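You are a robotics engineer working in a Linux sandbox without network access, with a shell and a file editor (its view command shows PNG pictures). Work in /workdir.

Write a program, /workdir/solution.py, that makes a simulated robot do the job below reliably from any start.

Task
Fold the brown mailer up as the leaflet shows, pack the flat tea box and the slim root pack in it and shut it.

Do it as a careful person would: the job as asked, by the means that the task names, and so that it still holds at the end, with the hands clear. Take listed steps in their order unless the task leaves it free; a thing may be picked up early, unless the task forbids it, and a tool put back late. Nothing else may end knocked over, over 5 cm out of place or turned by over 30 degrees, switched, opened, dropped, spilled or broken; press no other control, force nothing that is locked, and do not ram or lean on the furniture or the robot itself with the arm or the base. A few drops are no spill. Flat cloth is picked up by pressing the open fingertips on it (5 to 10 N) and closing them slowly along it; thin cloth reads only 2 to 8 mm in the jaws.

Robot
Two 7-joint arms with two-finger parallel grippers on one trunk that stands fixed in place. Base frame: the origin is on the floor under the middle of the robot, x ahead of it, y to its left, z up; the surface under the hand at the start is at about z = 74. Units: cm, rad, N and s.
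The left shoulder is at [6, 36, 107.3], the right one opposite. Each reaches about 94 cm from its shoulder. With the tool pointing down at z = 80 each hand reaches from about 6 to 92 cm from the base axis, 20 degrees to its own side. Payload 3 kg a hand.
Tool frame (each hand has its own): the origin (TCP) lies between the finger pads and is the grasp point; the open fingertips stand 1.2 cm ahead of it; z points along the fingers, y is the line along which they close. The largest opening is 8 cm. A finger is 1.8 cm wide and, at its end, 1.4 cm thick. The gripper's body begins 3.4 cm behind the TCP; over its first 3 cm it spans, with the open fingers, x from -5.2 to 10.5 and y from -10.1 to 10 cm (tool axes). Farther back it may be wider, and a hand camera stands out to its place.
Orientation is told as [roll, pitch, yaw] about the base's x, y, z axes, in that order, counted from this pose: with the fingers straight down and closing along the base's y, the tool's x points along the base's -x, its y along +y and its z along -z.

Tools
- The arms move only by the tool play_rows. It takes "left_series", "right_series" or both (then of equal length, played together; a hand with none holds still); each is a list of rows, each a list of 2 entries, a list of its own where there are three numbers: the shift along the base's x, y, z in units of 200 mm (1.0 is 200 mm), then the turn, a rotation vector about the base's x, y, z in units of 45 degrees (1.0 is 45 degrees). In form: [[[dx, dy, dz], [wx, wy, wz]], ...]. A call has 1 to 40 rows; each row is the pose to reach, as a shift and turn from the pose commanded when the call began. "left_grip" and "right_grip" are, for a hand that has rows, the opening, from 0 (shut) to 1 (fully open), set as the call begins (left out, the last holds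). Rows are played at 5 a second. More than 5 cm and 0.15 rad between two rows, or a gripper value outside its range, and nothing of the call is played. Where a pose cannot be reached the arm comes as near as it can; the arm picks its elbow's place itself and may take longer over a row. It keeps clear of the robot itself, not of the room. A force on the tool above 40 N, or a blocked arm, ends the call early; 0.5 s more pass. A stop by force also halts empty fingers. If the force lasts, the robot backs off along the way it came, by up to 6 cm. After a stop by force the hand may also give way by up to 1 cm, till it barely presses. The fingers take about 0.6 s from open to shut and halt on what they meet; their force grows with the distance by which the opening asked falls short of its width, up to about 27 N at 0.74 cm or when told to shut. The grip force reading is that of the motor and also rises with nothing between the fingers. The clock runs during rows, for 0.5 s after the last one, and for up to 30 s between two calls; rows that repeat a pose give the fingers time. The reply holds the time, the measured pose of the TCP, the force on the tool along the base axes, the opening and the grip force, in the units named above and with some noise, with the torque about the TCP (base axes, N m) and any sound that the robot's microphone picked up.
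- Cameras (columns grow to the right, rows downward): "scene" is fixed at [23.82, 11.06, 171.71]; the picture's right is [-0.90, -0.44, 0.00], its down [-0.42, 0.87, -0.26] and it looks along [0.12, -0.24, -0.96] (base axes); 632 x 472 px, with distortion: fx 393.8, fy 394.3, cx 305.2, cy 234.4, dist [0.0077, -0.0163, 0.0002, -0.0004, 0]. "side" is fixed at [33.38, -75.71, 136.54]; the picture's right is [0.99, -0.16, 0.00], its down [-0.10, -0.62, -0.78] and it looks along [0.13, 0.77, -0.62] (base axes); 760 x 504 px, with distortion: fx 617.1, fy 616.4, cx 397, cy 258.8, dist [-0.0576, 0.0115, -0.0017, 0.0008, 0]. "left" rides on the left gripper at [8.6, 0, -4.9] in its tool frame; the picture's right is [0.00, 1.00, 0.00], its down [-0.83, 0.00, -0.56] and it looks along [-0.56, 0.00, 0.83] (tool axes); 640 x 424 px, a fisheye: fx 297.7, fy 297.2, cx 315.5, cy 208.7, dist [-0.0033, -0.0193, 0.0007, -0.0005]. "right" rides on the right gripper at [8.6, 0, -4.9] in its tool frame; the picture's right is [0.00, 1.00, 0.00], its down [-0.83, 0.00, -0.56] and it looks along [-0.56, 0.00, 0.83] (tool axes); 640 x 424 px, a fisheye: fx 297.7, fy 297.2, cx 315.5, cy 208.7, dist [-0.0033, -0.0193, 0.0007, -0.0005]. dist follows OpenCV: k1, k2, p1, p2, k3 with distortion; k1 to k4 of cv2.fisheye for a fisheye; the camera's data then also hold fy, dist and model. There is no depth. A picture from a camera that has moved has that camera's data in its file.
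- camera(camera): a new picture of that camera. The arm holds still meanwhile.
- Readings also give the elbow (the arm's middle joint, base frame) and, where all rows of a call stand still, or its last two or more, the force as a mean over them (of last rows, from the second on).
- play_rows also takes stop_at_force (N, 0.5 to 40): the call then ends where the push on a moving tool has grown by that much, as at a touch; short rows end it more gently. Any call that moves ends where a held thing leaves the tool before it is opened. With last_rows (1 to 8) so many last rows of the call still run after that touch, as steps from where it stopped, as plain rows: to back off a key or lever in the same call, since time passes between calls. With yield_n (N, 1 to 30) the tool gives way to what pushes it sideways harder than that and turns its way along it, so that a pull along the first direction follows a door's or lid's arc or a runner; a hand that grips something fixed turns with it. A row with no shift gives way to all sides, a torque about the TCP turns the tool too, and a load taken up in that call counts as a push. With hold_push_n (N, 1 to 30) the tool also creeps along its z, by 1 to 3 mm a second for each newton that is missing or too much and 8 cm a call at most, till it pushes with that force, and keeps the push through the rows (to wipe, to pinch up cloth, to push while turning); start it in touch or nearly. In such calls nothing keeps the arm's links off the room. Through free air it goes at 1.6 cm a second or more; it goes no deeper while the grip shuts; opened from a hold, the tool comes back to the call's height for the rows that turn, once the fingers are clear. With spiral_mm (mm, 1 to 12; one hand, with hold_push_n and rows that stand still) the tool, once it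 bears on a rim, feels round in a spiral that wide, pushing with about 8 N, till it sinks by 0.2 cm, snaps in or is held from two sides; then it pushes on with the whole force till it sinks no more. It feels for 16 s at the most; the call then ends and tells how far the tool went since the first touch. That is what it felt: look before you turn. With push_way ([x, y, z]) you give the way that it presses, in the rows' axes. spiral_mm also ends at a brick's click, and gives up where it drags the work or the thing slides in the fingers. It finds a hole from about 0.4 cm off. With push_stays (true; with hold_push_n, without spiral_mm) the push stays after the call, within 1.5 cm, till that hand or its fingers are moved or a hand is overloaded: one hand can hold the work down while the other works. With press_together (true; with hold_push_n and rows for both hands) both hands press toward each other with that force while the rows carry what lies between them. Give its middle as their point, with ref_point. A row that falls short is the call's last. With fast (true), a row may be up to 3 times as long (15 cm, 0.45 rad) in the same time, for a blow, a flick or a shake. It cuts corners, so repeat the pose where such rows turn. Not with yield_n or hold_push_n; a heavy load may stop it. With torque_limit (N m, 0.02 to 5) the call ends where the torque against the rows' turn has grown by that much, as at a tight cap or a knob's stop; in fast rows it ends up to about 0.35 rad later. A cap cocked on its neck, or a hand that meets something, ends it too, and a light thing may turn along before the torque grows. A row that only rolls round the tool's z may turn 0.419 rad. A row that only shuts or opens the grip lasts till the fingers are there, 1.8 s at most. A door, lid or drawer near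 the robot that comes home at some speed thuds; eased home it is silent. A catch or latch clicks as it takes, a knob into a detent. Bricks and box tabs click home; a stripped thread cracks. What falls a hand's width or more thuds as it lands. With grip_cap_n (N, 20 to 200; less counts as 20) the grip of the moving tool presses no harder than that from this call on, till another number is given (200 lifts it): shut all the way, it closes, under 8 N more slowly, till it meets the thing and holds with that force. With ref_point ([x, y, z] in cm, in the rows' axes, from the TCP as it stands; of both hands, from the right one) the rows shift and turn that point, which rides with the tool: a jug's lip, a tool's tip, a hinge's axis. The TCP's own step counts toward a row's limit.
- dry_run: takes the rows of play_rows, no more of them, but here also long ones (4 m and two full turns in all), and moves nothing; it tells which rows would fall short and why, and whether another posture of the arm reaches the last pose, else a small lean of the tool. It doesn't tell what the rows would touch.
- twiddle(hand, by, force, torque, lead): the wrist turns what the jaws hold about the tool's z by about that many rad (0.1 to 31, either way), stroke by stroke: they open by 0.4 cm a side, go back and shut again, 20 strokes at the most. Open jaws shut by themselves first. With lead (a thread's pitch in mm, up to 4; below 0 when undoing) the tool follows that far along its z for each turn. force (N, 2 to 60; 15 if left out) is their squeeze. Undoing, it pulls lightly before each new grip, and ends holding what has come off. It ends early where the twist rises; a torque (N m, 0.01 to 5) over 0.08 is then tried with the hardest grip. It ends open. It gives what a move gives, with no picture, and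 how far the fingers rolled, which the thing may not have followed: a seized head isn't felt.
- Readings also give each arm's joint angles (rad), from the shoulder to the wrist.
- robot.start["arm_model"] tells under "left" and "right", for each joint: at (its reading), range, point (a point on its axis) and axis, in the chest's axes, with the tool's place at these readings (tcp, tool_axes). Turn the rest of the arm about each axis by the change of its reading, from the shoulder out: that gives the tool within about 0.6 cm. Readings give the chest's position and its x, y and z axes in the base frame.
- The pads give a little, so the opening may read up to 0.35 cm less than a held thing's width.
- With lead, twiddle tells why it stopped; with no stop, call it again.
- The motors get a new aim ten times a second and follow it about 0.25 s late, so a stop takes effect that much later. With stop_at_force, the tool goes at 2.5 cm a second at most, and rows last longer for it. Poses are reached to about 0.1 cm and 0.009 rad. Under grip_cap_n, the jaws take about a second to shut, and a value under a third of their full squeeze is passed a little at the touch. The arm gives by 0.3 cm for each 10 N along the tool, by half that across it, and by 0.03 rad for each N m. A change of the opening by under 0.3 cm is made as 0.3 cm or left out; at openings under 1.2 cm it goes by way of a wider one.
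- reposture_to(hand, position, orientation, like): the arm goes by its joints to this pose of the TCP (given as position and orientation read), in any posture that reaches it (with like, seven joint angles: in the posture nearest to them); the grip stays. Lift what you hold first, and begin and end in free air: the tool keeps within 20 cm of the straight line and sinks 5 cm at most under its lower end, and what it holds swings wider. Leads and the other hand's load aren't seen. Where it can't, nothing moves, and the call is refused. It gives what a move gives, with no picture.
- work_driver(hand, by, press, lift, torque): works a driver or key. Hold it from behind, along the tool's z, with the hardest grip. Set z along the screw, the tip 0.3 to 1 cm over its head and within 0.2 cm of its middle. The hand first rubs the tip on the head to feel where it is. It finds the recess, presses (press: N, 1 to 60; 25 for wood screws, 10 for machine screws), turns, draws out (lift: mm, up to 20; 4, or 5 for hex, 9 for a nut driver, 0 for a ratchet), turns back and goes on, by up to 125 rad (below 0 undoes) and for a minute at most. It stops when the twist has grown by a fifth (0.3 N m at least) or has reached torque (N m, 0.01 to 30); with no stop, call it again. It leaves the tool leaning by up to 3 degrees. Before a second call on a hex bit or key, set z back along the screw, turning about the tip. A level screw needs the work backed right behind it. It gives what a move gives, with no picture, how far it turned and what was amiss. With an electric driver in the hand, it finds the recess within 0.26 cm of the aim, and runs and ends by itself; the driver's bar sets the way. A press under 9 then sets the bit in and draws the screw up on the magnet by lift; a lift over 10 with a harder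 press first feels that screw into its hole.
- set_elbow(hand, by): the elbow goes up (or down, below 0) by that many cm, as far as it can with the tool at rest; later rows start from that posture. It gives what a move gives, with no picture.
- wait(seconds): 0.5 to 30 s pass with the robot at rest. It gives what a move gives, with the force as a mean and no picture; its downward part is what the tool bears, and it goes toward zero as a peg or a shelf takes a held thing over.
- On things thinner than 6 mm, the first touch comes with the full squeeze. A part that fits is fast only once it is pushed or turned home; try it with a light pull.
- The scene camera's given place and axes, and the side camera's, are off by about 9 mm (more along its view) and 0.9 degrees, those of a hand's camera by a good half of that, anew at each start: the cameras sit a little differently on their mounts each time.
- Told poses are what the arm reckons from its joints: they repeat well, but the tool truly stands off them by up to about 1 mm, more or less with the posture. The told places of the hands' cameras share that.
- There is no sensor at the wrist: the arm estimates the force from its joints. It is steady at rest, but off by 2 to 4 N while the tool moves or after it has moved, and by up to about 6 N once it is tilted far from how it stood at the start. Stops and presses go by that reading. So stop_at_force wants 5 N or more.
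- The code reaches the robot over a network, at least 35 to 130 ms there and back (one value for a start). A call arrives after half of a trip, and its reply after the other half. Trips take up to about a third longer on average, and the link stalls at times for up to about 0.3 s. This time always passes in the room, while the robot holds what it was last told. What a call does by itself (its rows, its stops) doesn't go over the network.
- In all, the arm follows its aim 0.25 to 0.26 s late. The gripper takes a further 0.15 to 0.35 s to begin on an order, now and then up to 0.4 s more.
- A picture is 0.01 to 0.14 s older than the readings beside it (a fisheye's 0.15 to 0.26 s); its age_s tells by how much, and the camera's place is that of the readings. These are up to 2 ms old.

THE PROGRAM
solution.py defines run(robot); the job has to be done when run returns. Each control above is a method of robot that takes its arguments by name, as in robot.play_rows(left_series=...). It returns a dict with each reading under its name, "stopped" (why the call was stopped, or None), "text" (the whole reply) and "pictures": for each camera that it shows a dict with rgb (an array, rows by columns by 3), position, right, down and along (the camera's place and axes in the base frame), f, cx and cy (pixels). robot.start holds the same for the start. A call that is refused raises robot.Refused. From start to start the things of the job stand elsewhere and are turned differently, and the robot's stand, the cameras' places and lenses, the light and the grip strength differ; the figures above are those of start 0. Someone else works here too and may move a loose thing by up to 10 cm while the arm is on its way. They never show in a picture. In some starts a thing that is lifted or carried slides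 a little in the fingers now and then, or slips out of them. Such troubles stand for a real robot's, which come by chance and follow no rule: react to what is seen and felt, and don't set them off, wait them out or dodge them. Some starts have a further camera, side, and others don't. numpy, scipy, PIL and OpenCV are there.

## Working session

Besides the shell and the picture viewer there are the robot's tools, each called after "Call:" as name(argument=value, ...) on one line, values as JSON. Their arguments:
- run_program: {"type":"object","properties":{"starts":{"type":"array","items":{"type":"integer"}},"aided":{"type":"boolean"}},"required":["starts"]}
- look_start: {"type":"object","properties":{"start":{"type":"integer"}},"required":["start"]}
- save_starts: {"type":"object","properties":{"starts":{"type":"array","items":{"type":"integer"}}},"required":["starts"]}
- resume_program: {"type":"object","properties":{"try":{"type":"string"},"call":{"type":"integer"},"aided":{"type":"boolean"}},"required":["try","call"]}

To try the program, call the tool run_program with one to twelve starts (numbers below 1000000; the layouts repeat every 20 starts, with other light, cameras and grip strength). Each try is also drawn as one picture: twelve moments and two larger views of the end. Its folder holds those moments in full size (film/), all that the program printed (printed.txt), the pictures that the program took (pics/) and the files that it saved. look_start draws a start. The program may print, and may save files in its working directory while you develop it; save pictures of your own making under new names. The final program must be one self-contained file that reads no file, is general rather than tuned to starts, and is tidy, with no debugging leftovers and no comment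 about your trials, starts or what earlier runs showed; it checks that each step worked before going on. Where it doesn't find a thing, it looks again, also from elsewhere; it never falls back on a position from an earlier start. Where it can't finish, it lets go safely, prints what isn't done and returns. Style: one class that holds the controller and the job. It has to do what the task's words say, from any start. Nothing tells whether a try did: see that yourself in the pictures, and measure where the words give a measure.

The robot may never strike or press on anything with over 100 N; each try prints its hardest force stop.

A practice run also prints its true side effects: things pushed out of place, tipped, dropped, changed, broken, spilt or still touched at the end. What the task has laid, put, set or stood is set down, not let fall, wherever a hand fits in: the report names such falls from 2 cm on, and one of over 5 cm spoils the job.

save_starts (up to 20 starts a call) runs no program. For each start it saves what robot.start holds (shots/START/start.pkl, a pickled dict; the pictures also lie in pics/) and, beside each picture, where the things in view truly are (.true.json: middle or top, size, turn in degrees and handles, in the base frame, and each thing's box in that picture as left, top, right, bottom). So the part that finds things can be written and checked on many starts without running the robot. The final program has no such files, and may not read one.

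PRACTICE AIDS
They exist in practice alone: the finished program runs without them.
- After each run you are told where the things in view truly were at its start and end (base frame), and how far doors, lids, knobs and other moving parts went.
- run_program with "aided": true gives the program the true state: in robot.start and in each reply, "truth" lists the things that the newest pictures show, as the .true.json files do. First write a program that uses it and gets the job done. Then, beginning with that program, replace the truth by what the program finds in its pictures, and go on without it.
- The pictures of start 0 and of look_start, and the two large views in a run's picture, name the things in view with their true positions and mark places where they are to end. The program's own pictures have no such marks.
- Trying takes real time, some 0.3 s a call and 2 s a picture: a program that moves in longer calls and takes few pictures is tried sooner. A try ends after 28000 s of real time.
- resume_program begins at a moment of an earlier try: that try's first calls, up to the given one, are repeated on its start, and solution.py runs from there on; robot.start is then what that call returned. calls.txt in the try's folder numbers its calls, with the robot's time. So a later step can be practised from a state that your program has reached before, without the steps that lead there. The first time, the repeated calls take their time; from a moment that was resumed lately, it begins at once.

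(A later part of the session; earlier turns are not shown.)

```bash
cd /workdir && ls && ls dev && cat mk.sh
```

```text
dev
mk.sh
pics
runs
shots
solution.py
start0
v
c1.py
calls.sh
chain.py
e1.py
e10.py
e11.py
e12.py
e13.py
e14.py
e15.py
e16.py
e17.py
e18.py
e19.py
e2.py
e20.py
e21.py
e3.py
e4.py
e5.py
e6.py
e7.py
e8.py
e9.py
edge0.py
edges.py
geo.py
k1.py
k2.py
kin.py
lib.py
model.py
mont.py
ops.py
#!/bin/bash
cat "$@" > /workdir/solution.py
```

```bash
cd /workdir && cat dev/lib.py dev/ops.py dev/chain.py
```

```text
import numpy as np, pickle, math
from scipy.spatial.transform import Rotation as Rot, Slerp
np.set_printoptions(precision=2,suppress=True,linewidth=200)
R0=np.diag([-1.,1,-1])
def rx(a): return Rot.from_euler('x',a,degrees=True).as_matrix()
def ry(a): return Rot.from_euler('y',a,degrees=True).as_matrix()
def rz(a): return Rot.from_euler('z',a,degrees=True).as_matrix()
def V(*a): return np.array(a,float)
def split(h,p,R):
    up=-R[:,2]; ax=np.cross([0,0,1],up); n=np.linalg.norm(ax); lean=ax/max(n,1e-9)*np.arctan2(n,up[2])
    T=Rot.from_rotvec(-lean).as_matrix()@R@R0
    mid=np.arctan2(p[1]-(36 if h=='left' else -36),p[0]-6)-np.pi/4
    return V(lean[0],lean[1],mid+(np.arctan2(T[1,0],T[0,0])-mid+np.pi)%(2*np.pi)-np.pi)
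def join(u): return Rot.from_rotvec([u[0],u[1],0]).as_matrix()@rz(np.degrees(u[2]))@R0
def back(q,s): return (q[0]-s*q[1][:,2],q[1])
HULL=np.array([(x,y,z) for X,Y,Z in (((-2.1,2.1),(-9.7,9.7),(-4.3,-12)),((7.6,10.2),(-1.8,1.8),(-4.9,)),((11.2,),(-1.8,1.8),(-6.3,-8.5)),((-5.2,),(-1.8,1.8),(-4.5,-9.2))) for x in X for y in Y for z in Z])
class Dev:
    floor=0.0
    def __init__(s,robot):
        s.r=robot; s.s=robot.start; s.cmd={}; s.T={}
        for h in ('left','right'): s.sync(h)
        s.upd()
    def upd(s):
        for t in s.s.get('truth') or []: s.T[t['name'].replace('brown mailer ','')]=t
    def pose(s,h):
        return V(*s.s[h+'_position']), Rot.from_euler('xyz',s.s[h+'_orientation']).as_matrix()@R0
    def sync(s,h): s.cmd[h]=s.pose(h)
    def F(s,h): return V(*s.s[h+'_contact_force'])
    def extra(s):
        return [l for l in s.s['text'].split('\n') if not l.startswith(('left_','right_','chest','t:','left joints','right joints'))]
    def path(s,paths,grips={},v=3.0,w=0.145,hold=0,**kw):
        n=max(len(p) for p in paths.values())
        P={h:[s.cmd[h]]+list(p)+[p[-1]]*(n-len(p)) for h,p in paths.items()}
        out={h:[] for h in P}
        for i in range(n):
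            k=1; U={}
            for h in P:
                (a,A),(b,B)=P[h][i],P[h][i+1]
                U[h]=split(h,a,A),split(h,b,B)
                if Rot.from_matrix(B@A.T).magnitude()<0.5: U[h][1][2]=U[h][0][2]+(U[h][1][2]-U[h][0][2]+np.pi)%(2*np.pi)-np.pi
                du=U[h][1]-U[h][0]
                k=max(k,math.ceil(np.linalg.norm(b-a)/v-1e-6),math.ceil((np.linalg.norm(du[:2])+abs(du[2]))/w-1e-6))
            for h in P:
                (a,A),(b,B)=P[h][i],P[h][i+1]
                for j in range(1,k+1): out[h].append((a+(b-a)*j/k,join(U[h][0]+(U[h][1]-U[h][0])*j/k)))
        for h in out:
            low=min(p[2]+(HULL@R[2]).min() for p,R in out[h])-74
            if low<s.floor: raise Exception(f'{h} hull low {low:.1f}')
        for h in out: out[h]+=[out[h][-1]]*hold
        N=len(out[h])
        for i in range(0,N,24):
            a=dict(kw)
            for h in out:
                p0,A=s.cmd[h]
                a[h+'_series']=[[((p-p0)/20).tolist(),(Rot.from_matrix(B@A.T).as_rotvec()/(np.pi/4)).tolist()] for p,B in out[h][i:i+24]]
                if h in grips: a[h+'_grip']=grips[h]/8
            s.s=s.r.play_rows(**a)
            for h in out: s.cmd[h]=out[h][i:i+24][-1]
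            e=s.extra()
            e=[l[:110] for l in e if 'as much as was asked' not in l and 'stops so far' not in l]
            if e: print('   >>',s.s['t'],e)
            if s.s['stopped'] or 'hold_push_n' in kw:
                for h in out: s.sync(h)
                if s.s['stopped']: return False
            else:
                for h in out:
                    d=np.linalg.norm(s.pose(h)[0]-s.cmd[h][0])
                    if d>1.6: print('   short',h,round(d,2)); s.sync(h); return False
        return True
    def go(s,h,p=None,R=None,grip=None,d=None,**kw):
        p=s.cmd[h][0] if p is None else p
        if d is not None: p=p+d
        R=s.cmd[h][1] if R is None else R
        return s.path({h:[(p,R)]},{} if grip is None else {h:grip},**kw)
    def look(s,c='scene'):
        s.s={**s.s,**s.r.camera(camera=c)}; s.upd(); return s.s['pictures'][c]
    def angles(s,tag='',cams=('scene',)):
        seen={}
        for c in cams:
            s.look(c)
            for t in s.s.get('truth') or []: seen[t['name'].replace('brown mailer ','')]=t
        m=seen.get('brown mailer',{})
        ab=lambda k:''.join(w[0] for w in k.split()).upper()
        print(tag,'t',s.s['t'],m.get('centre'),m.get('yaw'),'tilt',m.get('tilt'),' '.join(f"{ab(k)}={t['now']:.0f}" for k,t in sorted(seen.items()) if abs(t.get('now',0))>0.9))
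    def frame(s):
        m=s.T['brown mailer']; s.M=rz(m['yaw']); s.o=V(m['centre'][0],m['centre'][1],74)
    def W(s,*p): return s.o+s.M@V(*p)
    def L(s,p): return s.M.T@(p-s.o)
    FLAT={'back wall':(0,7.5),'front wall':(0,-7.5),'left back ear':(-9.49,7.35),'right back ear':(9.49,7.35),'left front ear':(-9.49,-7.35),'right front ear':(9.49,-7.35),'left inner wall':(-16.99,0),'right inner wall':(16.99,0),'left lid wing':(-8.75,14.82),'right lid wing':(8.75,14.82),'left outer wall':(-10.7,0),'right outer wall':(10.7,0),'lid':(0,14.84),'tuck flap':(0,21.79),'brown mailer':(0,0),'left wall top':(-13.89,0),'right wall top':(13.89,0)}
    def fitflat(s):
        ks=[k for k in s.FLAT if k in s.T]
        A=np.array([s.FLAT[k] for k in ks]); B=np.array([s.T[k]['centre'][:2] for k in ks])
        a=A-A.mean(0); b=B-B.mean(0)
        yaw=np.degrees(np.arctan2((a[:,0]*b[:,1]-a[:,1]*b[:,0]).sum(),(a*b).sum()))
        s.M=rz(yaw); s.o=V(*(B.mean(0)-s.M[:2,:2]@A.mean(0)),74)
        print('fit',s.o,round(yaw,2),len(ks))
    def O(s,cam,tx=0,ty=0):
        """tool pointing down, camera toward direction cam (deg in mailer frame), then tilted about mailer X, Y"""
        return s.M@rx(tx)@ry(ty)@rz(cam+180)@R0
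    def ang(s,tag,cams=('right',),h=None):
        seen={}
        for c in cams:
            s.look(c)
            for t in s.s.get('truth') or []: seen[t['name'].replace('brown mailer ','')]=t
        m=seen.get('brown mailer')
        ab=lambda k:''.join(w[0] for w in k.split()).upper()
        print(tag,'' if m is None else f"{s.L(V(*m['centre']))} y{m['yaw']:.0f} t{m['tilt']}",' '.join(f"{ab(k)}={t['now']:.0f}" for k,t in sorted(seen.items()) if abs(t.get('now',0))>1.4),'' if h is None else f"F{np.round(s.M.T@s.F(h))}")
def resumed(robot):
    st=robot.wait(seconds=0.5); robot.start={**robot.start,**st}
    return Dev(robot)
def cs(a): return np.cos(np.radians(a)),np.sin(np.radians(a))
class Ops:
    def __init__(s,d): s.d=d
    def fw(s,f,side=-1,x=4.5,lean=20,r=3.9):
        d=s.d; c,n=cs(f)
        return d.W(side*x,-4.66-r*c,.15+r*n),d.O(0 if side>0 else 180,90-f,side*lean)
    def ear(s,e,w,side=1,z=2.0):
        lean=np.interp(e,[35,60,90],[28,15,5]); d=s.d; R=d.O(0 if side>0 else 180,0,side*lean); c,n=cs(e)
        r=np.interp(e,[0,45,90,140],[3.2,2.7,2.8,3.3]); k=.15+1.4*abs(c)
        y=4.66+(.05 if w<0 else .4)
        return d.W(side*(7.48+r*c+k*n),w*(y-r*n+k*c),z)-1.22*R[:,2]+.9*R[:,0],R
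    def inner(s,x,z,lam,g,side=1):
        d=s.d; R=d.O(-90,0,side*lam); c,n=cs(lam); k=g/2+1.4
        return d.W(side*(x+k*c),0,z-k*n)-1.22*R[:,2],R
    def outer(s,x,z,lam,g,side=1):
        d=s.d; R=d.O(-90,0,side*lam); c,n=cs(lam); k=-g/2
        return d.W(side*(x+k*c),0,z-k*n)-1.22*R[:,2],R
    def rolled(s,pose,a,side,piv):
        d=s.d; c=d.W(-side*piv,0,0); Q=d.M@ry(-side*a)@d.M.T
        return c+Q@(pose[0]-c),Q@pose[1]
    def wall(s,side,hold,rep,piv=20):
        d=s.d; h,o=('right','left') if side>0 else ('left','right'); g=4; A=440/(20+piv)
        def move(st,**kw):
            d.path({h:[s.rolled(s.inner(x,z,l,g,side),a*A,side,piv) for x,z,l,a in st],o:[s.rolled(hold,a*A,side,piv) for x,z,l,a in st]},**kw)
        arc=lambda a,R:(7.84+R*cs(a)[0],.15+R*cs(a)[1])
        move([(23,6,38,.5),(22,-1.4,38,1)]); rep('roll')
        move([(19.2,-1.4,38,1),(17.3,1,40,.8),(15.1,3.8,40,.45)],v=1,hold=1); rep('hem')
        move([(*arc(45,8.15),38,.15),(*arc(60,8.15),38,0)],v=1,hold=1); rep('60')
        move([(*arc(a,8.15),38,0) for a in (72,84,96)],v=1,hold=1); rep('96')
        move([(5.6,7.5,38,0)],v=.7,hold=1); rep('over')
        U=lambda x,z,l,g=g:s.outer(x,z,l,g,side)
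        d.path({h:[U(8.2,3.9,38)]},v=.7,hold=1); rep('up')
        d.path({h:[U(8.1,3.2,16),U(8.1,2.2,6)]},v=.5,hold=1); rep('down')
        d.path({h:[U(8.05,2,2,2.2)]},{h:2.2},hold=1); rep('g2')
        d.path({h:[U(8.0,2,0,1)]},{h:0},hold=3); rep('shut')
        d.go(h,d=V(0,0,-1.2),stop_at_force=25,v=.3); rep('push')
        d.go(h,grip=3.5,hold=3); d.go(h,d=V(0,0,8)); rep('done')
def chain(al,lift,f,b,l,t,lr=0,ll=0,rf=3.0,rt=3.0,xr=-2.5,xl=1.5):
    e=lambda a:V(0,np.cos(np.radians(a)),np.sin(np.radians(a)))
    hf=V(0,-4.66,.15+lift) if al>=0 else V(0,4.66,.15+lift)-9.32*e(al)
    ht=hf+9.32*e(al)+5.68*e(al+b)+8.97*e(al+b+l)
    pf,pt=180-f+al,al+b+l+t
    o=lambda cam,tx,ty:rx(tx)@ry(ty)@rz(cam+180)@R0
    return (hf+rf*e(pf)+V(xr,0,0),o(180,pf-90,-lr)),(ht+rt*e(pt)+V(xl,0,0),o(0,pt-90,ll)),hf
```

View /workdir/start0/pics/000_scene.png

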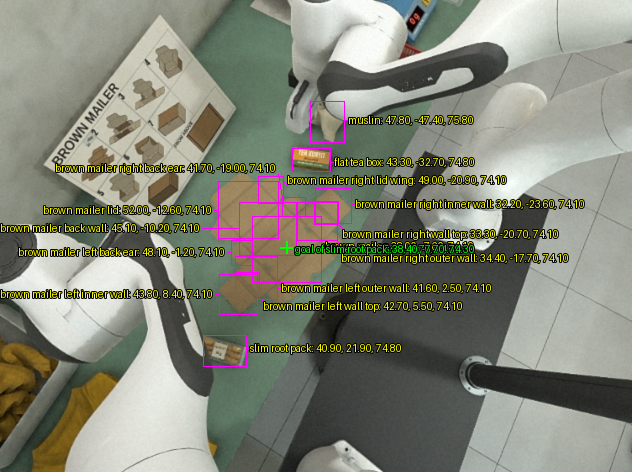

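```bash
cd /workdir && for f in e7 e13 e14 e16 e17 e18 e20 e21; do echo "#### $f"; cat dev/$f.py; done
```

```text
#### e7
def run(robot):
    d=Dev(robot); d.fitflat(); W=d.W; O=d.O
    key=tuple(d.T['brown mailer']['centre'][:2]); ex,eyaw=EDGES[key]; full=key==(37.9,-2.7)
    Mg=rz(eyaw-90); e0=V(ex,0,74); og=e0+Mg[:,0]*((d.o-e0)@Mg[:,0])+Mg[:,1]*7.3
    d.path({'left':[(W(-10.7,0,12),O(180))],'right':[(W(25,0,22),O(-90))]},{'left':6.4,'right':0})
    d.go('left',W(-10.7,0,2.2))
    d.go('left',d=V(0,0,-2),stop_at_force=6,v=0.3)
    d.go('left',hold=3,hold_push_n=12)
    z=d.cmd['left'][0][2]-74
    d.o,d.M=og,Mg
    d.go('left',W(-10.7,0,z),O(180),v=0.8,w=0.04,hold_push_n=12)
    d.go('left',d=V(0,0,3)); d.go('left',W(-12,5,18),O(135))
    d.T={}; d.look('left'); d.look('right'); print('goal',og,eyaw-90); d.fitflat()
    d.path({'left':[(W(-3,3,12),O(90,-33)),(W(0,2.3,2.5),O(90,-33))]})
    d.go('left',d=V(0,0,-3),stop_at_force=8,v=0.3)
    d.go('left',hold=6,hold_push_n=25,push_way=[0,0,-1],push_stays=True)
    Rr=O(-90,33)
    def tip(y,z): return (W(2.8,y,z)+Rr[:,0]*0.9-Rr[:,2]*1.22,Rr)
    def tip(y,z): return (W(2.8,y,z)-Rr[:,0]*(-0.9)-Rr[:,2]*1.22,Rr)
    def arc(a,r): return tip(-4.66-r*np.cos(np.radians(a)),0.15+r*np.sin(np.radians(a)))
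    def rep(tag):
        q=d.L(d.pose('right')[0]-tip(0,0)[0]+d.o); y=-q[1]-4.66; z=q[2]-0.15
        d.T.pop('front wall',0); d.look('right')
        print(tag,'finger r %.2f a %.1f'%(np.hypot(y,z),np.degrees(np.arctan2(z,y))),'FW',d.T.get('front wall',{}).get('now'),d.M.T@d.F('right'),d.L(V(*d.T['brown mailer']['centre'])),d.T['brown mailer']['tilt'])
    d.path({'right':[tip(-11.5,8),tip(-11.5,-1.2),tip(-9.8,-1.2)]},v=2)
    rr=lambda a: np.interp(a,[-15,0,25,60],[5.3,5.1,4.9,4.3])
    d.path({'right':[arc(a,rr(a)) for a in np.linspace(-15,90,18)]},hold=3); rep('90')
    d.path({'right':[arc(a,rr(a)) for a in np.linspace(90,140,8)]},hold=3); robot.wait(seconds=5); rep('140')
    d.path({'right':[arc(a,rr(a)) for a in np.linspace(140,50,8)]},hold=3); rep('rest')
    if not full: return
    for b in (60,35,10):
        d.path({'right':[arc(50,8.5),arc(100,8.5)]})
        Rr=O(-90,15)
        def arc2(a,r): p,R=arc(a,r); return p-R[:,0]*1.8,R
        d.path({'right':[arc2(100,8),arc2(95,4.8)]+[arc2(a,4.8) for a in np.linspace(95,b,8)]},hold=3); robot.wait(seconds=5); rep('rev')
        d.path({'right':[arc2(a,4.8) for a in np.linspace(b,95,8)]+[arc2(100,8.5)]},hold=3); rep('rest')
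    d.go('right',d=V(0,0,10)); d.go('right',V(45,-22,92),rz(0)@R0)
    d.go('left',d=V(0,0,12)); d.go('left',V(45,12,92),rx(-56)@rz(-90)@R0)
    for yaw,g in ((0,0),(90,4)):
        d.go('right',V(45,-14,92),rz(yaw)@R0,grip=g,hold=4); d.look('left')
        print('pose',d.pose('right'))
    d.go('left',V(45,30,105),R0)
    for a in (45,55,65):
        d.go('right',V(58,-18,84),rx(a)@rz(-90)@R0,grip=0)
        d.go('right',V(58,-18,73),stop_at_force=5,v=0.4)
        p,Rm=d.pose('right'); print(a,'h',round(p[2]-74,2),'down in tool',-Rm[2],d.s['right_joint angles'])
        d.go('right',d=V(0,0,6))
#### e13
def run(robot):
    d=resumed(robot); W=d.W; O=d.O
    d.M=rz(-90.03); d.o=V(46.82,-8.9,74)+d.M@V(0.2,0.28,0)
    def C(*w,**k):
        r,l,_=chain(*w,**k); return (W(*r[0]),d.M@r[1]),(W(*l[0]),d.M@l[1])
    d.path({'left':[(W(0,6,14),O(90,-20)),(W(-6,0,16),O(180))],'right':[(W(3,-10,12),O(-90,20)),(V(45,-36,100),R0)]},{'right':8})
    r,_=C(0,0,79,0,0,0)
    d.path({'left':[back(r,8),r]},{'left':4}); d.go('left',grip=0,hold=4)
    d.path({'left':[C(10,4,70,0,0,0)[0]]})
    d.M=rz(180); d.o=V(48.5,-1,74)
    r,l=C(18,16,53,0,0,0)
    d.path({'left':[C(10,10,60,0,0,0)[0],r]})
    d.path({'right':[back(l,7)]}); d.ang('offer',('scene','right')); tk=d.L(V(*d.T['tuck flap']['centre'])); print(tk)
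    al=np.degrees(np.arctan2(tk[2]-16.15,tk[1]+4.66))
    last=(al,16,35+al,0,0,0,0,0); r,l=C(*last)
    d.path({'right':[back(l,6),l]}); d.go('right',grip=0,hold=4); print(d.s['left_width'],d.s['right_width'])
    def to(*ws,wait=0):
        nonlocal last
        P=[]
        for w in ws:
            n=int(np.abs(V(*w)-V(*last)).max()/6)+1
            P+=[C(*x) for x in np.linspace(last,w,n+1)[1:]]; last=w
        d.path({'left':[p[0] for p in P],'right':[p[1] for p in P]},hold=2)
        if wait: d.s={**d.s,**robot.wait(seconds=wait)}
        d.ang(last[:6],('scene','side'),h='right')
    to((25,16,52,0,0,-20,0,0),(35,16,60,0,-30,-30,0,0),(45,16,70,0,-60,0,0,0),(45,16,70,20,-90,20,0,0),(30,8,70,25,-85,50,0,0),wait=2)
    to((10,2,70,35,-70,60,0,0),(0,0,70,50,-70,65,10,5))
    to((0,0,70,75,-75,60,20,10))
    to((0,0,70,100,-80,60,25,20))
    to((0,0,70,125,-95,50,25,20))
    to((0,0,70,146,-105,45,25,20),wait=5)
    to((0,0,70,75,-80,80,25,15),(0,0,70,65,-90,132,25,5),wait=4)
    to((0,0,70,82,-60,70,0,0))
#### e14
def run(robot):
    d=resumed(robot); W=d.W; O=d.O
    d.M=rz(180); d.o=V(48.5,-1,74)
    def C(*w,**k):
        r,l,_=chain(*w,**k); return (W(*r[0]),d.M@r[1]),(W(*l[0]),d.M@l[1])
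    last=(15.5,16,50.5,0,0,0,0,0); hands=['left','right']
    def to(*ws,wait=0):
        nonlocal last
        P=[]
        for w in ws:
            n=int(np.abs(V(*w)-V(*last)).max()/6)+1
            P+=[C(*x) for x in np.linspace(last,w,n+1)[1:]]; last=w
        d.path({h:[p[h=='right'] for p in P] for h in hands},hold=2)
        if wait: d.s={**d.s,**robot.wait(seconds=wait)}
        d.ang(last[:6],('scene','side'),h='right')
    to((25,16,50,0,0,-18,0,0),(33,16,58,-5,-20,-3,0,0))
    to((40,16,70,-7,-50,30,0,0),(40,13,80,-7,-85,90,0,0),(35,8,88,-7,-95,128,0,0),wait=4)
    to((10,3,75,0,-30,100,0,0),(0,0.1,78,10,-16,92,0,0))
    r,_=C(*last); d.go('left',grip=3,hold=3)
    H=O(-90,10)
    d.path({'left':[back(r,6),(W(0,-4,11),H)]}); d.go('left',grip=0,hold=1); d.path({'left':[(W(0,-2.3,2.3),H)]})
    d.go('left',d=V(0,0,-2),stop_at_force=8,v=0.3)
    d.go('left',hold=6,hold_push_n=28,push_way=[0,0,-1],push_stays=True)
    hands=['right']
    to((0,0,70,20,-32,85,0,0))
    to((0,0,70,50,-65,80,0,0))
    to((0,0,70,90,-90,65,0,0))
    to((0,0,70,120,-105,55,0,0))
    to((0,0,70,143,-113,45,0,0),wait=5)
    to((0,0,70,90,-125,105,0,0),wait=4)
    to((0,0,70,80,-70,70,0,0))
    d.go('right',grip=4,hold=3); d.path({'right':[back(C(*last)[1],8)]}); d.ang('free',('scene','side','right'))
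#### e16
def run(robot):
    d=resumed(robot); W=d.W; O=d.O; k=Ops(d)
    d.M=rz(180); d.o=V(48.6,-1.2,74)
    d.path({'left':[k.fw(79)]},v=2); d.go('left',grip=0,hold=4)
    P=[]
    for a in np.linspace(180,270,10):
        d.M=rz(a); d.o=V(48.6-(a-180)/90*2,-1.2-(a-180)/90*8,74); P.append(k.fw(88))
    d.path({'left':P},w=0.1,hold=1); d.ang('A',('scene','side'))
    for w in (-1,1):
        ear=lambda e:k.ear(e,w)
        p,R=ear(0); p=p+d.M@V(0,w*1.6,0); q=p+d.M@V(3,0,0)
        d.path({'right':[(q+V(0,0,9),R),(q,R),(p,R)]+[ear(e) for e in range(0,46,15)]},v=2,hold=1); d.ang('e45',('right','side'),'right')
        d.path({'right':[ear(e) for e in range(45,136,10)]},hold=2); robot.wait(seconds=4); d.ang('e135',('right','side'),'right')
        d.path({'right':[ear(e) for e in (120,105,90,70)]+[(ear(70)[0]+d.M@V(3,0,0),R)]},hold=2); d.ang('rest',('right','side'))
    d.path({'right':[(W(20,0,14),R),k.inner(23,10,30,0),k.inner(23,3.6,30,0)]})
    p,R=k.fw(90); c=W(-7.84,0,0); Q=d.M@ry(-13)@d.M.T
    d.path({'left':[(c+Q@(p-c),Q@R)]},hold=2); d.ang('roll',('right','side')); print(d.L(V(*d.T['right inner wall']['centre'])))
    d.path({'right':[k.inner(17,3.6,30,0)]})
    d.path({'right':[k.inner(16,5.5,30,0)],'left':[k.fw(90)]},hold=1); d.ang('s',('right','side'))
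    d.path({'right':[k.inner(14.5,6.5,33,0)]},hold=1)
    d.path({'right':[k.inner(13,7.5,35,3.5)]},{'right':3.5},hold=3); d.ang('open',('right','side'))
    d.path({'right':[k.inner(11,8.2,35,3.5),k.inner(9,8.1,35,3.5)]},v=.7,hold=1); d.ang('p1',('right','side'))
    d.path({'right':[k.outer(10,4.8,35,3.5)]},v=.7,hold=1); d.ang('p2',('right','side'),'right')
    d.path({'right':[k.outer(8.3,4.6,35,3.5)]},v=.7,hold=1); d.ang('p3',('right','side'),'right')
    d.path({'right':[k.outer(8.1,3.5,15,3.5)]},v=.5,hold=1); d.ang('p4',('right','side'),'right')
    d.path({'right':[k.outer(8.1,1.9,0,3.5)]},v=.5,hold=1); d.ang('p5',('right','side'),'right')
    for g in (2.7,2,1.4,.6):
        d.path({'right':[k.outer(8.1,1.9,0,max(g,1))]},{'right':g},hold=2); d.ang(f'g{g}',('right','side'),'right')
    print(d.s['right_width'])
    d.go('right',grip=3.5,hold=3); d.go('right',d=V(0,0,8)); d.ang('done',('right','side'))
#### e17
def run(robot):
    d=resumed(robot); W=d.W; O=d.O; k=Ops(d)
    d.M=rz(270); d.o=V(46.6,-9.2,74)
    for w in (1,):
        ear=lambda e:k.ear(e,w)
        p,R=ear(0); p=p+d.M@V(0,w*1.6,0); q=p+d.M@V(3,0,0)
        d.path({'right':[(q+V(0,0,9),R),(q,R),(p,R)]+[ear(e) for e in range(0,61,15)]},v=2,hold=1); d.ang('e60',('right','side'),'right')
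        d.path({'right':[ear(e) for e in range(70,141,10)]},hold=2); robot.wait(seconds=4); d.ang('e140',('right','side'),'right')
        d.path({'right':[ear(e) for e in (120,105,90,70)]+[(ear(70)[0]+d.M@V(3,0,0),R)]},hold=2); d.ang('rest',('right','side'))
    d.path({'right':[(W(20,0,14),R),k.inner(23,10,30,0),k.inner(23,3.6,30,0)]})
    p,R=k.fw(90); c=W(-7.84,0,0); Q=d.M@ry(-15)@d.M.T
    d.path({'left':[(c+Q@(p-c),Q@R)]},hold=2)
    d.path({'right':[k.inner(17,3.6,30,0)]})
    d.path({'right':[k.inner(15.8,5,30,0)],'left':[k.fw(90)]})
    d.path({'right':[k.inner(14.8,5.6,35,0)]},hold=1)
    d.path({'right':[k.inner(13.4,6.4,35,3.5)]},{'right':3.5},hold=3); d.ang('open',('right','side'))
    d.path({'right':[k.inner(11.6,6.9,35,3.5),k.inner(9.3,7.2,35,3.5)]},v=.7,hold=1); d.ang('d',('right','side'))
    d.path({'right':[k.inner(6.5,7.3,35,3.5)]},v=.7,hold=1); d.ang('e',('right','side'),'right')
    d.path({'right':[k.outer(8.2,4.2,35,3.5)]},v=.7,hold=1); d.ang('f',('right','side'),'right')
    d.path({'right':[k.outer(8.1,3.3,15,3.5),k.outer(8.1,1.9,0,3.5)]},v=.5,hold=1); d.ang('p5',('right','side'),'right')
    for g in (2,1.4,.6,0):
        d.path({'right':[k.outer(8.1,1.9,0,max(g,1))]},{'right':g},hold=3); d.ang(f'g{g}',('right','side'),'right')
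    print(d.s['right_width'])
    d.go('right',grip=3.5,hold=3); d.ang('done',('right','side'))
#### e18
def run(robot):
    d=resumed(robot); W=d.W; O=d.O; k=Ops(d)
    d.M=rz(270); d.o=V(46.6,-9.2,74)
    for z in (1.7,1.5,1.3,1.1,.9,.7):
        d.path({'right':[k.outer(8.05,z,0,1)]},hold=3); d.ang(f'z{z}',('right','side'),'right')
        if d.F('right')[2]>25: break
    d.go('right',grip=3.5,hold=3); d.ang('open',('right','side'))
    d.go('right',d=V(0,0,7)); d.ang('up',('right','side'))
#### e20
def run(robot):
    d=resumed(robot); W=d.W; O=d.O; k=Ops(d)
    d.M=rz(270); d.o=V(46.6,-9.2,74)
    def rep(tag,h='right'):
        d.T={}; d.look(h); d.look('side'); print(tag,[round(d.T.get(n,{}).get('now',-1)) for n in (h+' outer wall',h+' wall top',h+' inner wall','front wall','back wall','lid')],np.round(d.M.T@d.F(h)))
    k.wall(1,k.fw(91),rep)
#### e21
def run(robot):
    d=resumed(robot); W=d.W; O=d.O; k=Ops(d)
    d.M=rz(270); d.o=V(46.6,-9.2,74)
    def rep(tag,h='right'):
        d.T={}; d.look(h); T=d.T; print(tag,[round(T.get(n,{}).get('now',-1)) for n in ('left outer wall','left wall top','front wall','back wall')],[d.L(V(*T[n]['centre'])) for n in ('brown mailer','right inner wall') if n in T],np.round(d.M.T@d.F('left')),np.round(d.M.T@V(*d.s['left_ft_torque']),2))
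    R=O(0,0,5)
    tip=lambda x,y,z:(W(x,y,z)-1.22*R[:,2],R)
    d.path({'right':[tip(13,3,9),tip(7.9,3.6,8),tip(7.9,3.6,6.2)]},v=2)
    d.path({'right':[tip(7.9,3.6,5.6),tip(7.9,2.6,5.5),tip(7.9,1.8,5.45)]},v=.3,hold=2); rep('drag'); print(d.F('right'))
    d.path({'right':[tip(7.9,2.4,5.9),tip(7.9,2.6,7),tip(8,2.6,10),(W(14,0,20),O(0,0,20))]},v=1); rep('rest')
    for piv,A,f,up in ((20,10,90,0),(20,10,70,0),(20,10,58,0),(13.5,12,65,0),(20,6,58,2),(20,15,62,0)):
        p,R=k.fw(f); c=W(-piv,0,0); Q=d.M@ry(-A)@d.M.T
        d.path({'left':[k.fw(f),(c+Q@(p-c)+V(0,0,up),Q@R)]},hold=2); rep((piv,A,f,up)); robot.wait(seconds=3); rep('   +3s')
        d.path({'left':[k.fw(f),k.fw(88)]},hold=2)
    rep('end')
```

```bash
cd /workdir && cat dev/model.py dev/kin.py dev/mont.py dev/calls.sh dev/geo.py; ls runs | tail -5; ls v | head -80
```

```text
import numpy as np, cv2
from scipy.spatial.transform import Rotation as Rot
from lib import rx,ry,rz,V,R0
EAR=[(0,.3),(4.0,.3),(4.3,.7),(4.3,4.0),(1.9,5.45),(0,5.45)]
WING=[(0,.1),(1.3,.5),(3,1.8),(4.8,4.0),(4.8,6.5),(0,8.35)]
def panels(a):
    """a: dict of angles f,b,l,t, and per side (R,L): fe,be,o,p,i,w. returns name->(origin,u(out),v(along),outline)"""
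    g=lambda k:np.radians(a.get(k,0)); X,Y,Z=np.eye(3); P={}
    rect=lambda L,w,w2=None:[(0,-w),(L,-(w2 or w)),(L,w2 or w),(0,w)]
    def turn(u,n,t): return u*np.cos(t)+n*np.sin(t),n*np.cos(t)-u*np.sin(t)
    P['floor']=(V(0,-4.66,.15),Y,X,rect(9.32,7.84))
    uf,nf=turn(-Y,Z,g('f')); of=V(0,-4.66,.15); P['FW']=(of,uf,X,rect(5.68,7.48))
    ub,nb=turn(Y,Z,g('b')); ob=V(0,4.66,.15); P['BW']=(ob,ub,X,rect(5.68,7.48))
    ul,nl=turn(ub,nb,g('l')); ol=ob+5.68*ub; P['lid']=(ol,ul,X,rect(8.97,6.7))
    ut,nt=turn(ul,nl,g('t')); P['tuck']=(ol+8.97*ul,ut,X,[(0,-6.3),(3.8,-6.3),(5,-5),(5,5),(3.8,6.3),(0,6.3)])
    for s,k in ((1,'R'),(-1,'L')):
        P['fe'+k]=(of+s*7.48*X,turn(s*X,nf,g('fe'+k))[0],uf,EAR)
        P['be'+k]=(ob+s*7.48*X,turn(s*X,nb,g('be'+k))[0],ub,EAR)
        P['w'+k]=(ol+s*6.7*X,turn(s*X,nl,g('w'+k))[0],ul,WING)
        o,u,n=V(s*7.84,0,.15),s*X,Z
        for q,L,w,w2 in (('o',5.69,4.8,4.8),('p',.69,4.4,4.4),('i',5.58,4.4,4.1)):
            u,n=turn(u,n,g(q+k)); P[q+k]=(o,u,Y,rect(L,w,w2)); o=o+L*u
    return P
def samples(p,step=0.3):
    o,u,v,ol=p; ol=np.array(ol,float); pts=[]
    for a,b in zip(ol,np.roll(ol,-1,0)): pts+=list(np.linspace(a,b,int(np.linalg.norm(b-a)/step)+2))
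    for x in np.arange(0,ol[:,0].max(),.4):
        for y in np.arange(ol[:,1].min(),ol[:,1].max(),.4):
            if cv2.pointPolygonTest(ol.astype(np.float32),(x,y),False)>0: pts.append((x,y))
    pts=np.array(pts); return o+pts[:,:1]*u+pts[:,1:]*v
def boxes(g):
    B={}
    for s,k in ((1,'+'),(-1,'-')):
        y=lambda a,b:sorted((s*(g/2+a),s*(g/2+b)))
        B['tip'+k]=((-.9,.9),y(0,1.4),(-.8,1.22)); B['sh'+k]=((-1,1),y(1.0,2.0),(-2,-.8)); B['rt'+k]=((-1.05,1.05),y(1.2,2.6),(-3.4,-2))
    B['palm']=((-1.9,1.9),(-9,9),(-4.3,-3.4)); B['body']=((-2.1,2.1),(-10.1,10.1),(-12,-4.2)); B['flange']=((-3.15,3.15),(-3.15,3.15),(-11,-8))
    B['box']=((-5.2,-2),(-1.8,1.8),(-9.2,-4.5)); B['cam']=((7.6,10.2),(-1.8,1.8),(-8.5,-4.9)); B['cam2']=((9,11.2),(-1.8,1.8),(-8.5,-6.3)); B['brk']=((3,8),(-.7,.7),(-10,-7.3))
    B['wrist']=((-4.2,4.2),(-4.2,4.2),(-29,-11))
    return {k:np.array(v,float) for k,v in B.items()}
def sdf(b,q):
    d=np.abs(q-b.mean(1))-(b[:,1]-b[:,0])/2
    return np.linalg.norm(np.maximum(d,0),axis=1)+np.minimum(d.max(1),0)
def bpts(b,step=1.0):
    ax=[np.linspace(lo,hi,int((hi-lo)/step)+2) for lo,hi in b]; G=np.stack(np.meshgrid(*ax,indexing='ij'),-1)
    m=np.ones(G.shape[:3],bool); m[1:-1,1:-1,1:-1]=False; return G[m]
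def check(tag,a,hands,T=None,lim=0.4,ignore=()):
    """hands: name->(p,R,g) in the box frame"""
    S={k:samples(p) for k,p in panels(a).items()}
    if T is not None: S={k:T(v) for k,v in S.items()}
    out=[]
    for h,(p,R,g) in hands.items():
        B=boxes(g); low=min(((bpts(b,50)@R.T+p)[:,2].min(),k) for k,b in B.items())
        out.append(f'{h}:low {low[0]:.1f}{low[1]}')
        for n,s in S.items():
            q=(s-p)@R; d=min((sdf(b,q).min()-.15,k) for k,b in B.items() if not (h+n in ignore and k[:3]=='tip'))
            if d[0]<lim: out.append(f'{h}.{d[1]}~{n} {d[0]:.1f}')
    if len(hands)==2:
        (p,R,g),(p2,R2,g2)=hands.values()
        d=min((sdf(b2,(bpts(b)@R.T+p-p2)@R2).min(),k,k2) for k,b in boxes(g).items() for k2,b2 in boxes(g2).items())
        out.append(f'| gap {d[0]:.1f} {d[1]}/{d[2]}')
    print(tag,' '.join(out))
def O(cam,tx=0,ty=0): return rx(tx)@ry(ty)@rz(cam+180)@R0
import numpy as np, pickle
from scipy.spatial.transform import Rotation as Rot
from lib import rx,ry,rz,V,R0
S=pickle.load(open('/workdir/shots/5/start.pkl','rb'))
def rod(a,t):
    K=np.array([[0,-a[2],a[1]],[a[2],0,-a[0]],[-a[1],a[0],0]]); return np.eye(3)+np.sin(t)*K+(1-np.cos(t))*K@K
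class Arm:
    def __init__(s,h):
        m=S['arm_model'][h]; c=V(*S['chest position'])
        s.q0=V(*m['at']); s.lo,s.hi=np.array(m['range']).T
        s.pt=np.array(m['point'])+c; s.ax=np.array(m['axis'],float); s.ax/=np.linalg.norm(s.ax,axis=1)[:,None]
        s.tcp=V(*m['tcp'])+c; s.R=np.array(m['tool_axes']).T
    def fk(s,q):
        R=np.eye(3); t=np.zeros(3); P=[];A=[]
        for p,a,d in zip(s.pt,s.ax,q-s.q0):
            P.append(R@p+t); A.append(R@a); E=rod(a,d); t=t+R@(p-E@p); R=R@E
        return R@s.tcp+t,R@s.R,np.array(P),np.array(A)
    def ik(s,q,p,R,gain=0.05,it=12):
        for i in range(it):
            x,X,P,A=s.fk(q); e=np.r_[(p-x)/30,Rot.from_matrix(R@X.T).as_rotvec()]
            J=np.r_[np.cross(A,x-P).T/30,A.T]; Ji=J.T@np.linalg.inv(J@J.T+1e-3*np.eye(6))
            g=np.exp(-(q-s.lo)/.3)-np.exp(-(s.hi-q)/.3)
            dq=Ji@e+(np.eye(7)-Ji@J)@g*gain*(i<it-3)
            q=np.clip(q+dq*min(1,.3/np.abs(dq).max()),s.lo,s.hi)
        x,X,P,A=s.fk(q); return q,np.linalg.norm(p-x)+30*Rot.from_matrix(R@X.T).magnitude()
    def margin(s,q): return np.minimum(q-s.lo,s.hi-q)
import sys,glob
from PIL import Image
run=glob.glob('/workdir/runs/'+sys.argv[1]+'*')[0]; ims=[]
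for a in sys.argv[2:]:
    n,*c=a.split(':'); im=Image.open(sorted(glob.glob(f'{run}/pics/*{n}*.png')+glob.glob(f'{run}/film/{n}*.png')+glob.glob(f'{run}/{n}*.png'))[0]).convert('RGB')
    if c: im=im.crop(tuple(map(int,c[0].split(','))))
    k=400/im.height; ims.append(im.resize((int(im.width*k),400),Image.LANCZOS))
n=3 if len(ims) in (3,5,6,9) else 2; w=max(i.width for i in ims)
M=Image.new('RGB',(w*min(n,len(ims)),400*((len(ims)+n-1)//n)))
for i,im in enumerate(ims): M.paste(im,(i%n*w,i//n*400))
M.save('/workdir/v/m.png')
#!/bin/bash
sed -n "${2:-1},${3:-9999}p" /workdir/runs/$1*/calls.txt | grep -v camera | tr '\n' ';' | sed 's/ s play_rows//g'; echo
import numpy as np, cv2, json, pickle
from PIL import Image
def project(cam, P):
    P=np.asarray(P,float); d=P-np.array(cam['position'])
    x=d@np.array(cam['right']); y=d@np.array(cam['down']); z=d@np.array(cam['along'])
    k=cam.get('dist',[0]*5)
    if cam.get('model')=='fisheye':
        r=np.hypot(x,y)+1e-12; th=np.arctan2(r,z); t2=th*th
        td=th*(1+t2*(k[0]+t2*(k[1]+t2*(k[2]+t2*k[3]))))
        a=x/r*td; b=y/r*td
    else:
        a0=x/z;b0=y/z;r2=a0*a0+b0*b0
        g=1+r2*(k[0]+r2*(k[1]+r2*k[4]))
        a=a0*g+2*k[2]*a0*b0+k[3]*(r2+2*a0*a0); b=b0*g+k[2]*(r2+2*b0*b0)+2*k[3]*a0*b0
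    return np.stack([cam['f']*a+cam['cx'],cam.get('fy',cam['f'])*b+cam['cy']],-1)
def rectify(cam,o,ex,ey,xr,yr,res):
    xs=np.arange(xr[0],xr[1],res); ys=np.arange(yr[1],yr[0],-res)
    X,Y=np.meshgrid(xs,ys)
    P=np.array(o)+X[...,None]*np.array(ex)+Y[...,None]*np.array(ey)
    uv=project(cam,P).astype(np.float32)
    return cv2.remap(cam['rgb'],uv[...,0],uv[...,1],cv2.INTER_CUBIC)
def loadpic(p):
    c=json.load(open(p[:-4]+'.json')); c['rgb']=np.array(Image.open(p).convert('RGB')); return c
def truth(n):
    T={}
    for c in ['scene','side','left','right']:
        try:
            for t in json.load(open(f'/workdir/shots/{n}/pics/000_{c}.true.json'))['things']: T[t['name']]=t
        except Exception as e: pass
    return T
034_start5
035_start5
036_start5
037_start5
038_start5
a.png
b.png
m.png
sc0.png
sc1.png
sc2.png
sc3.png
```

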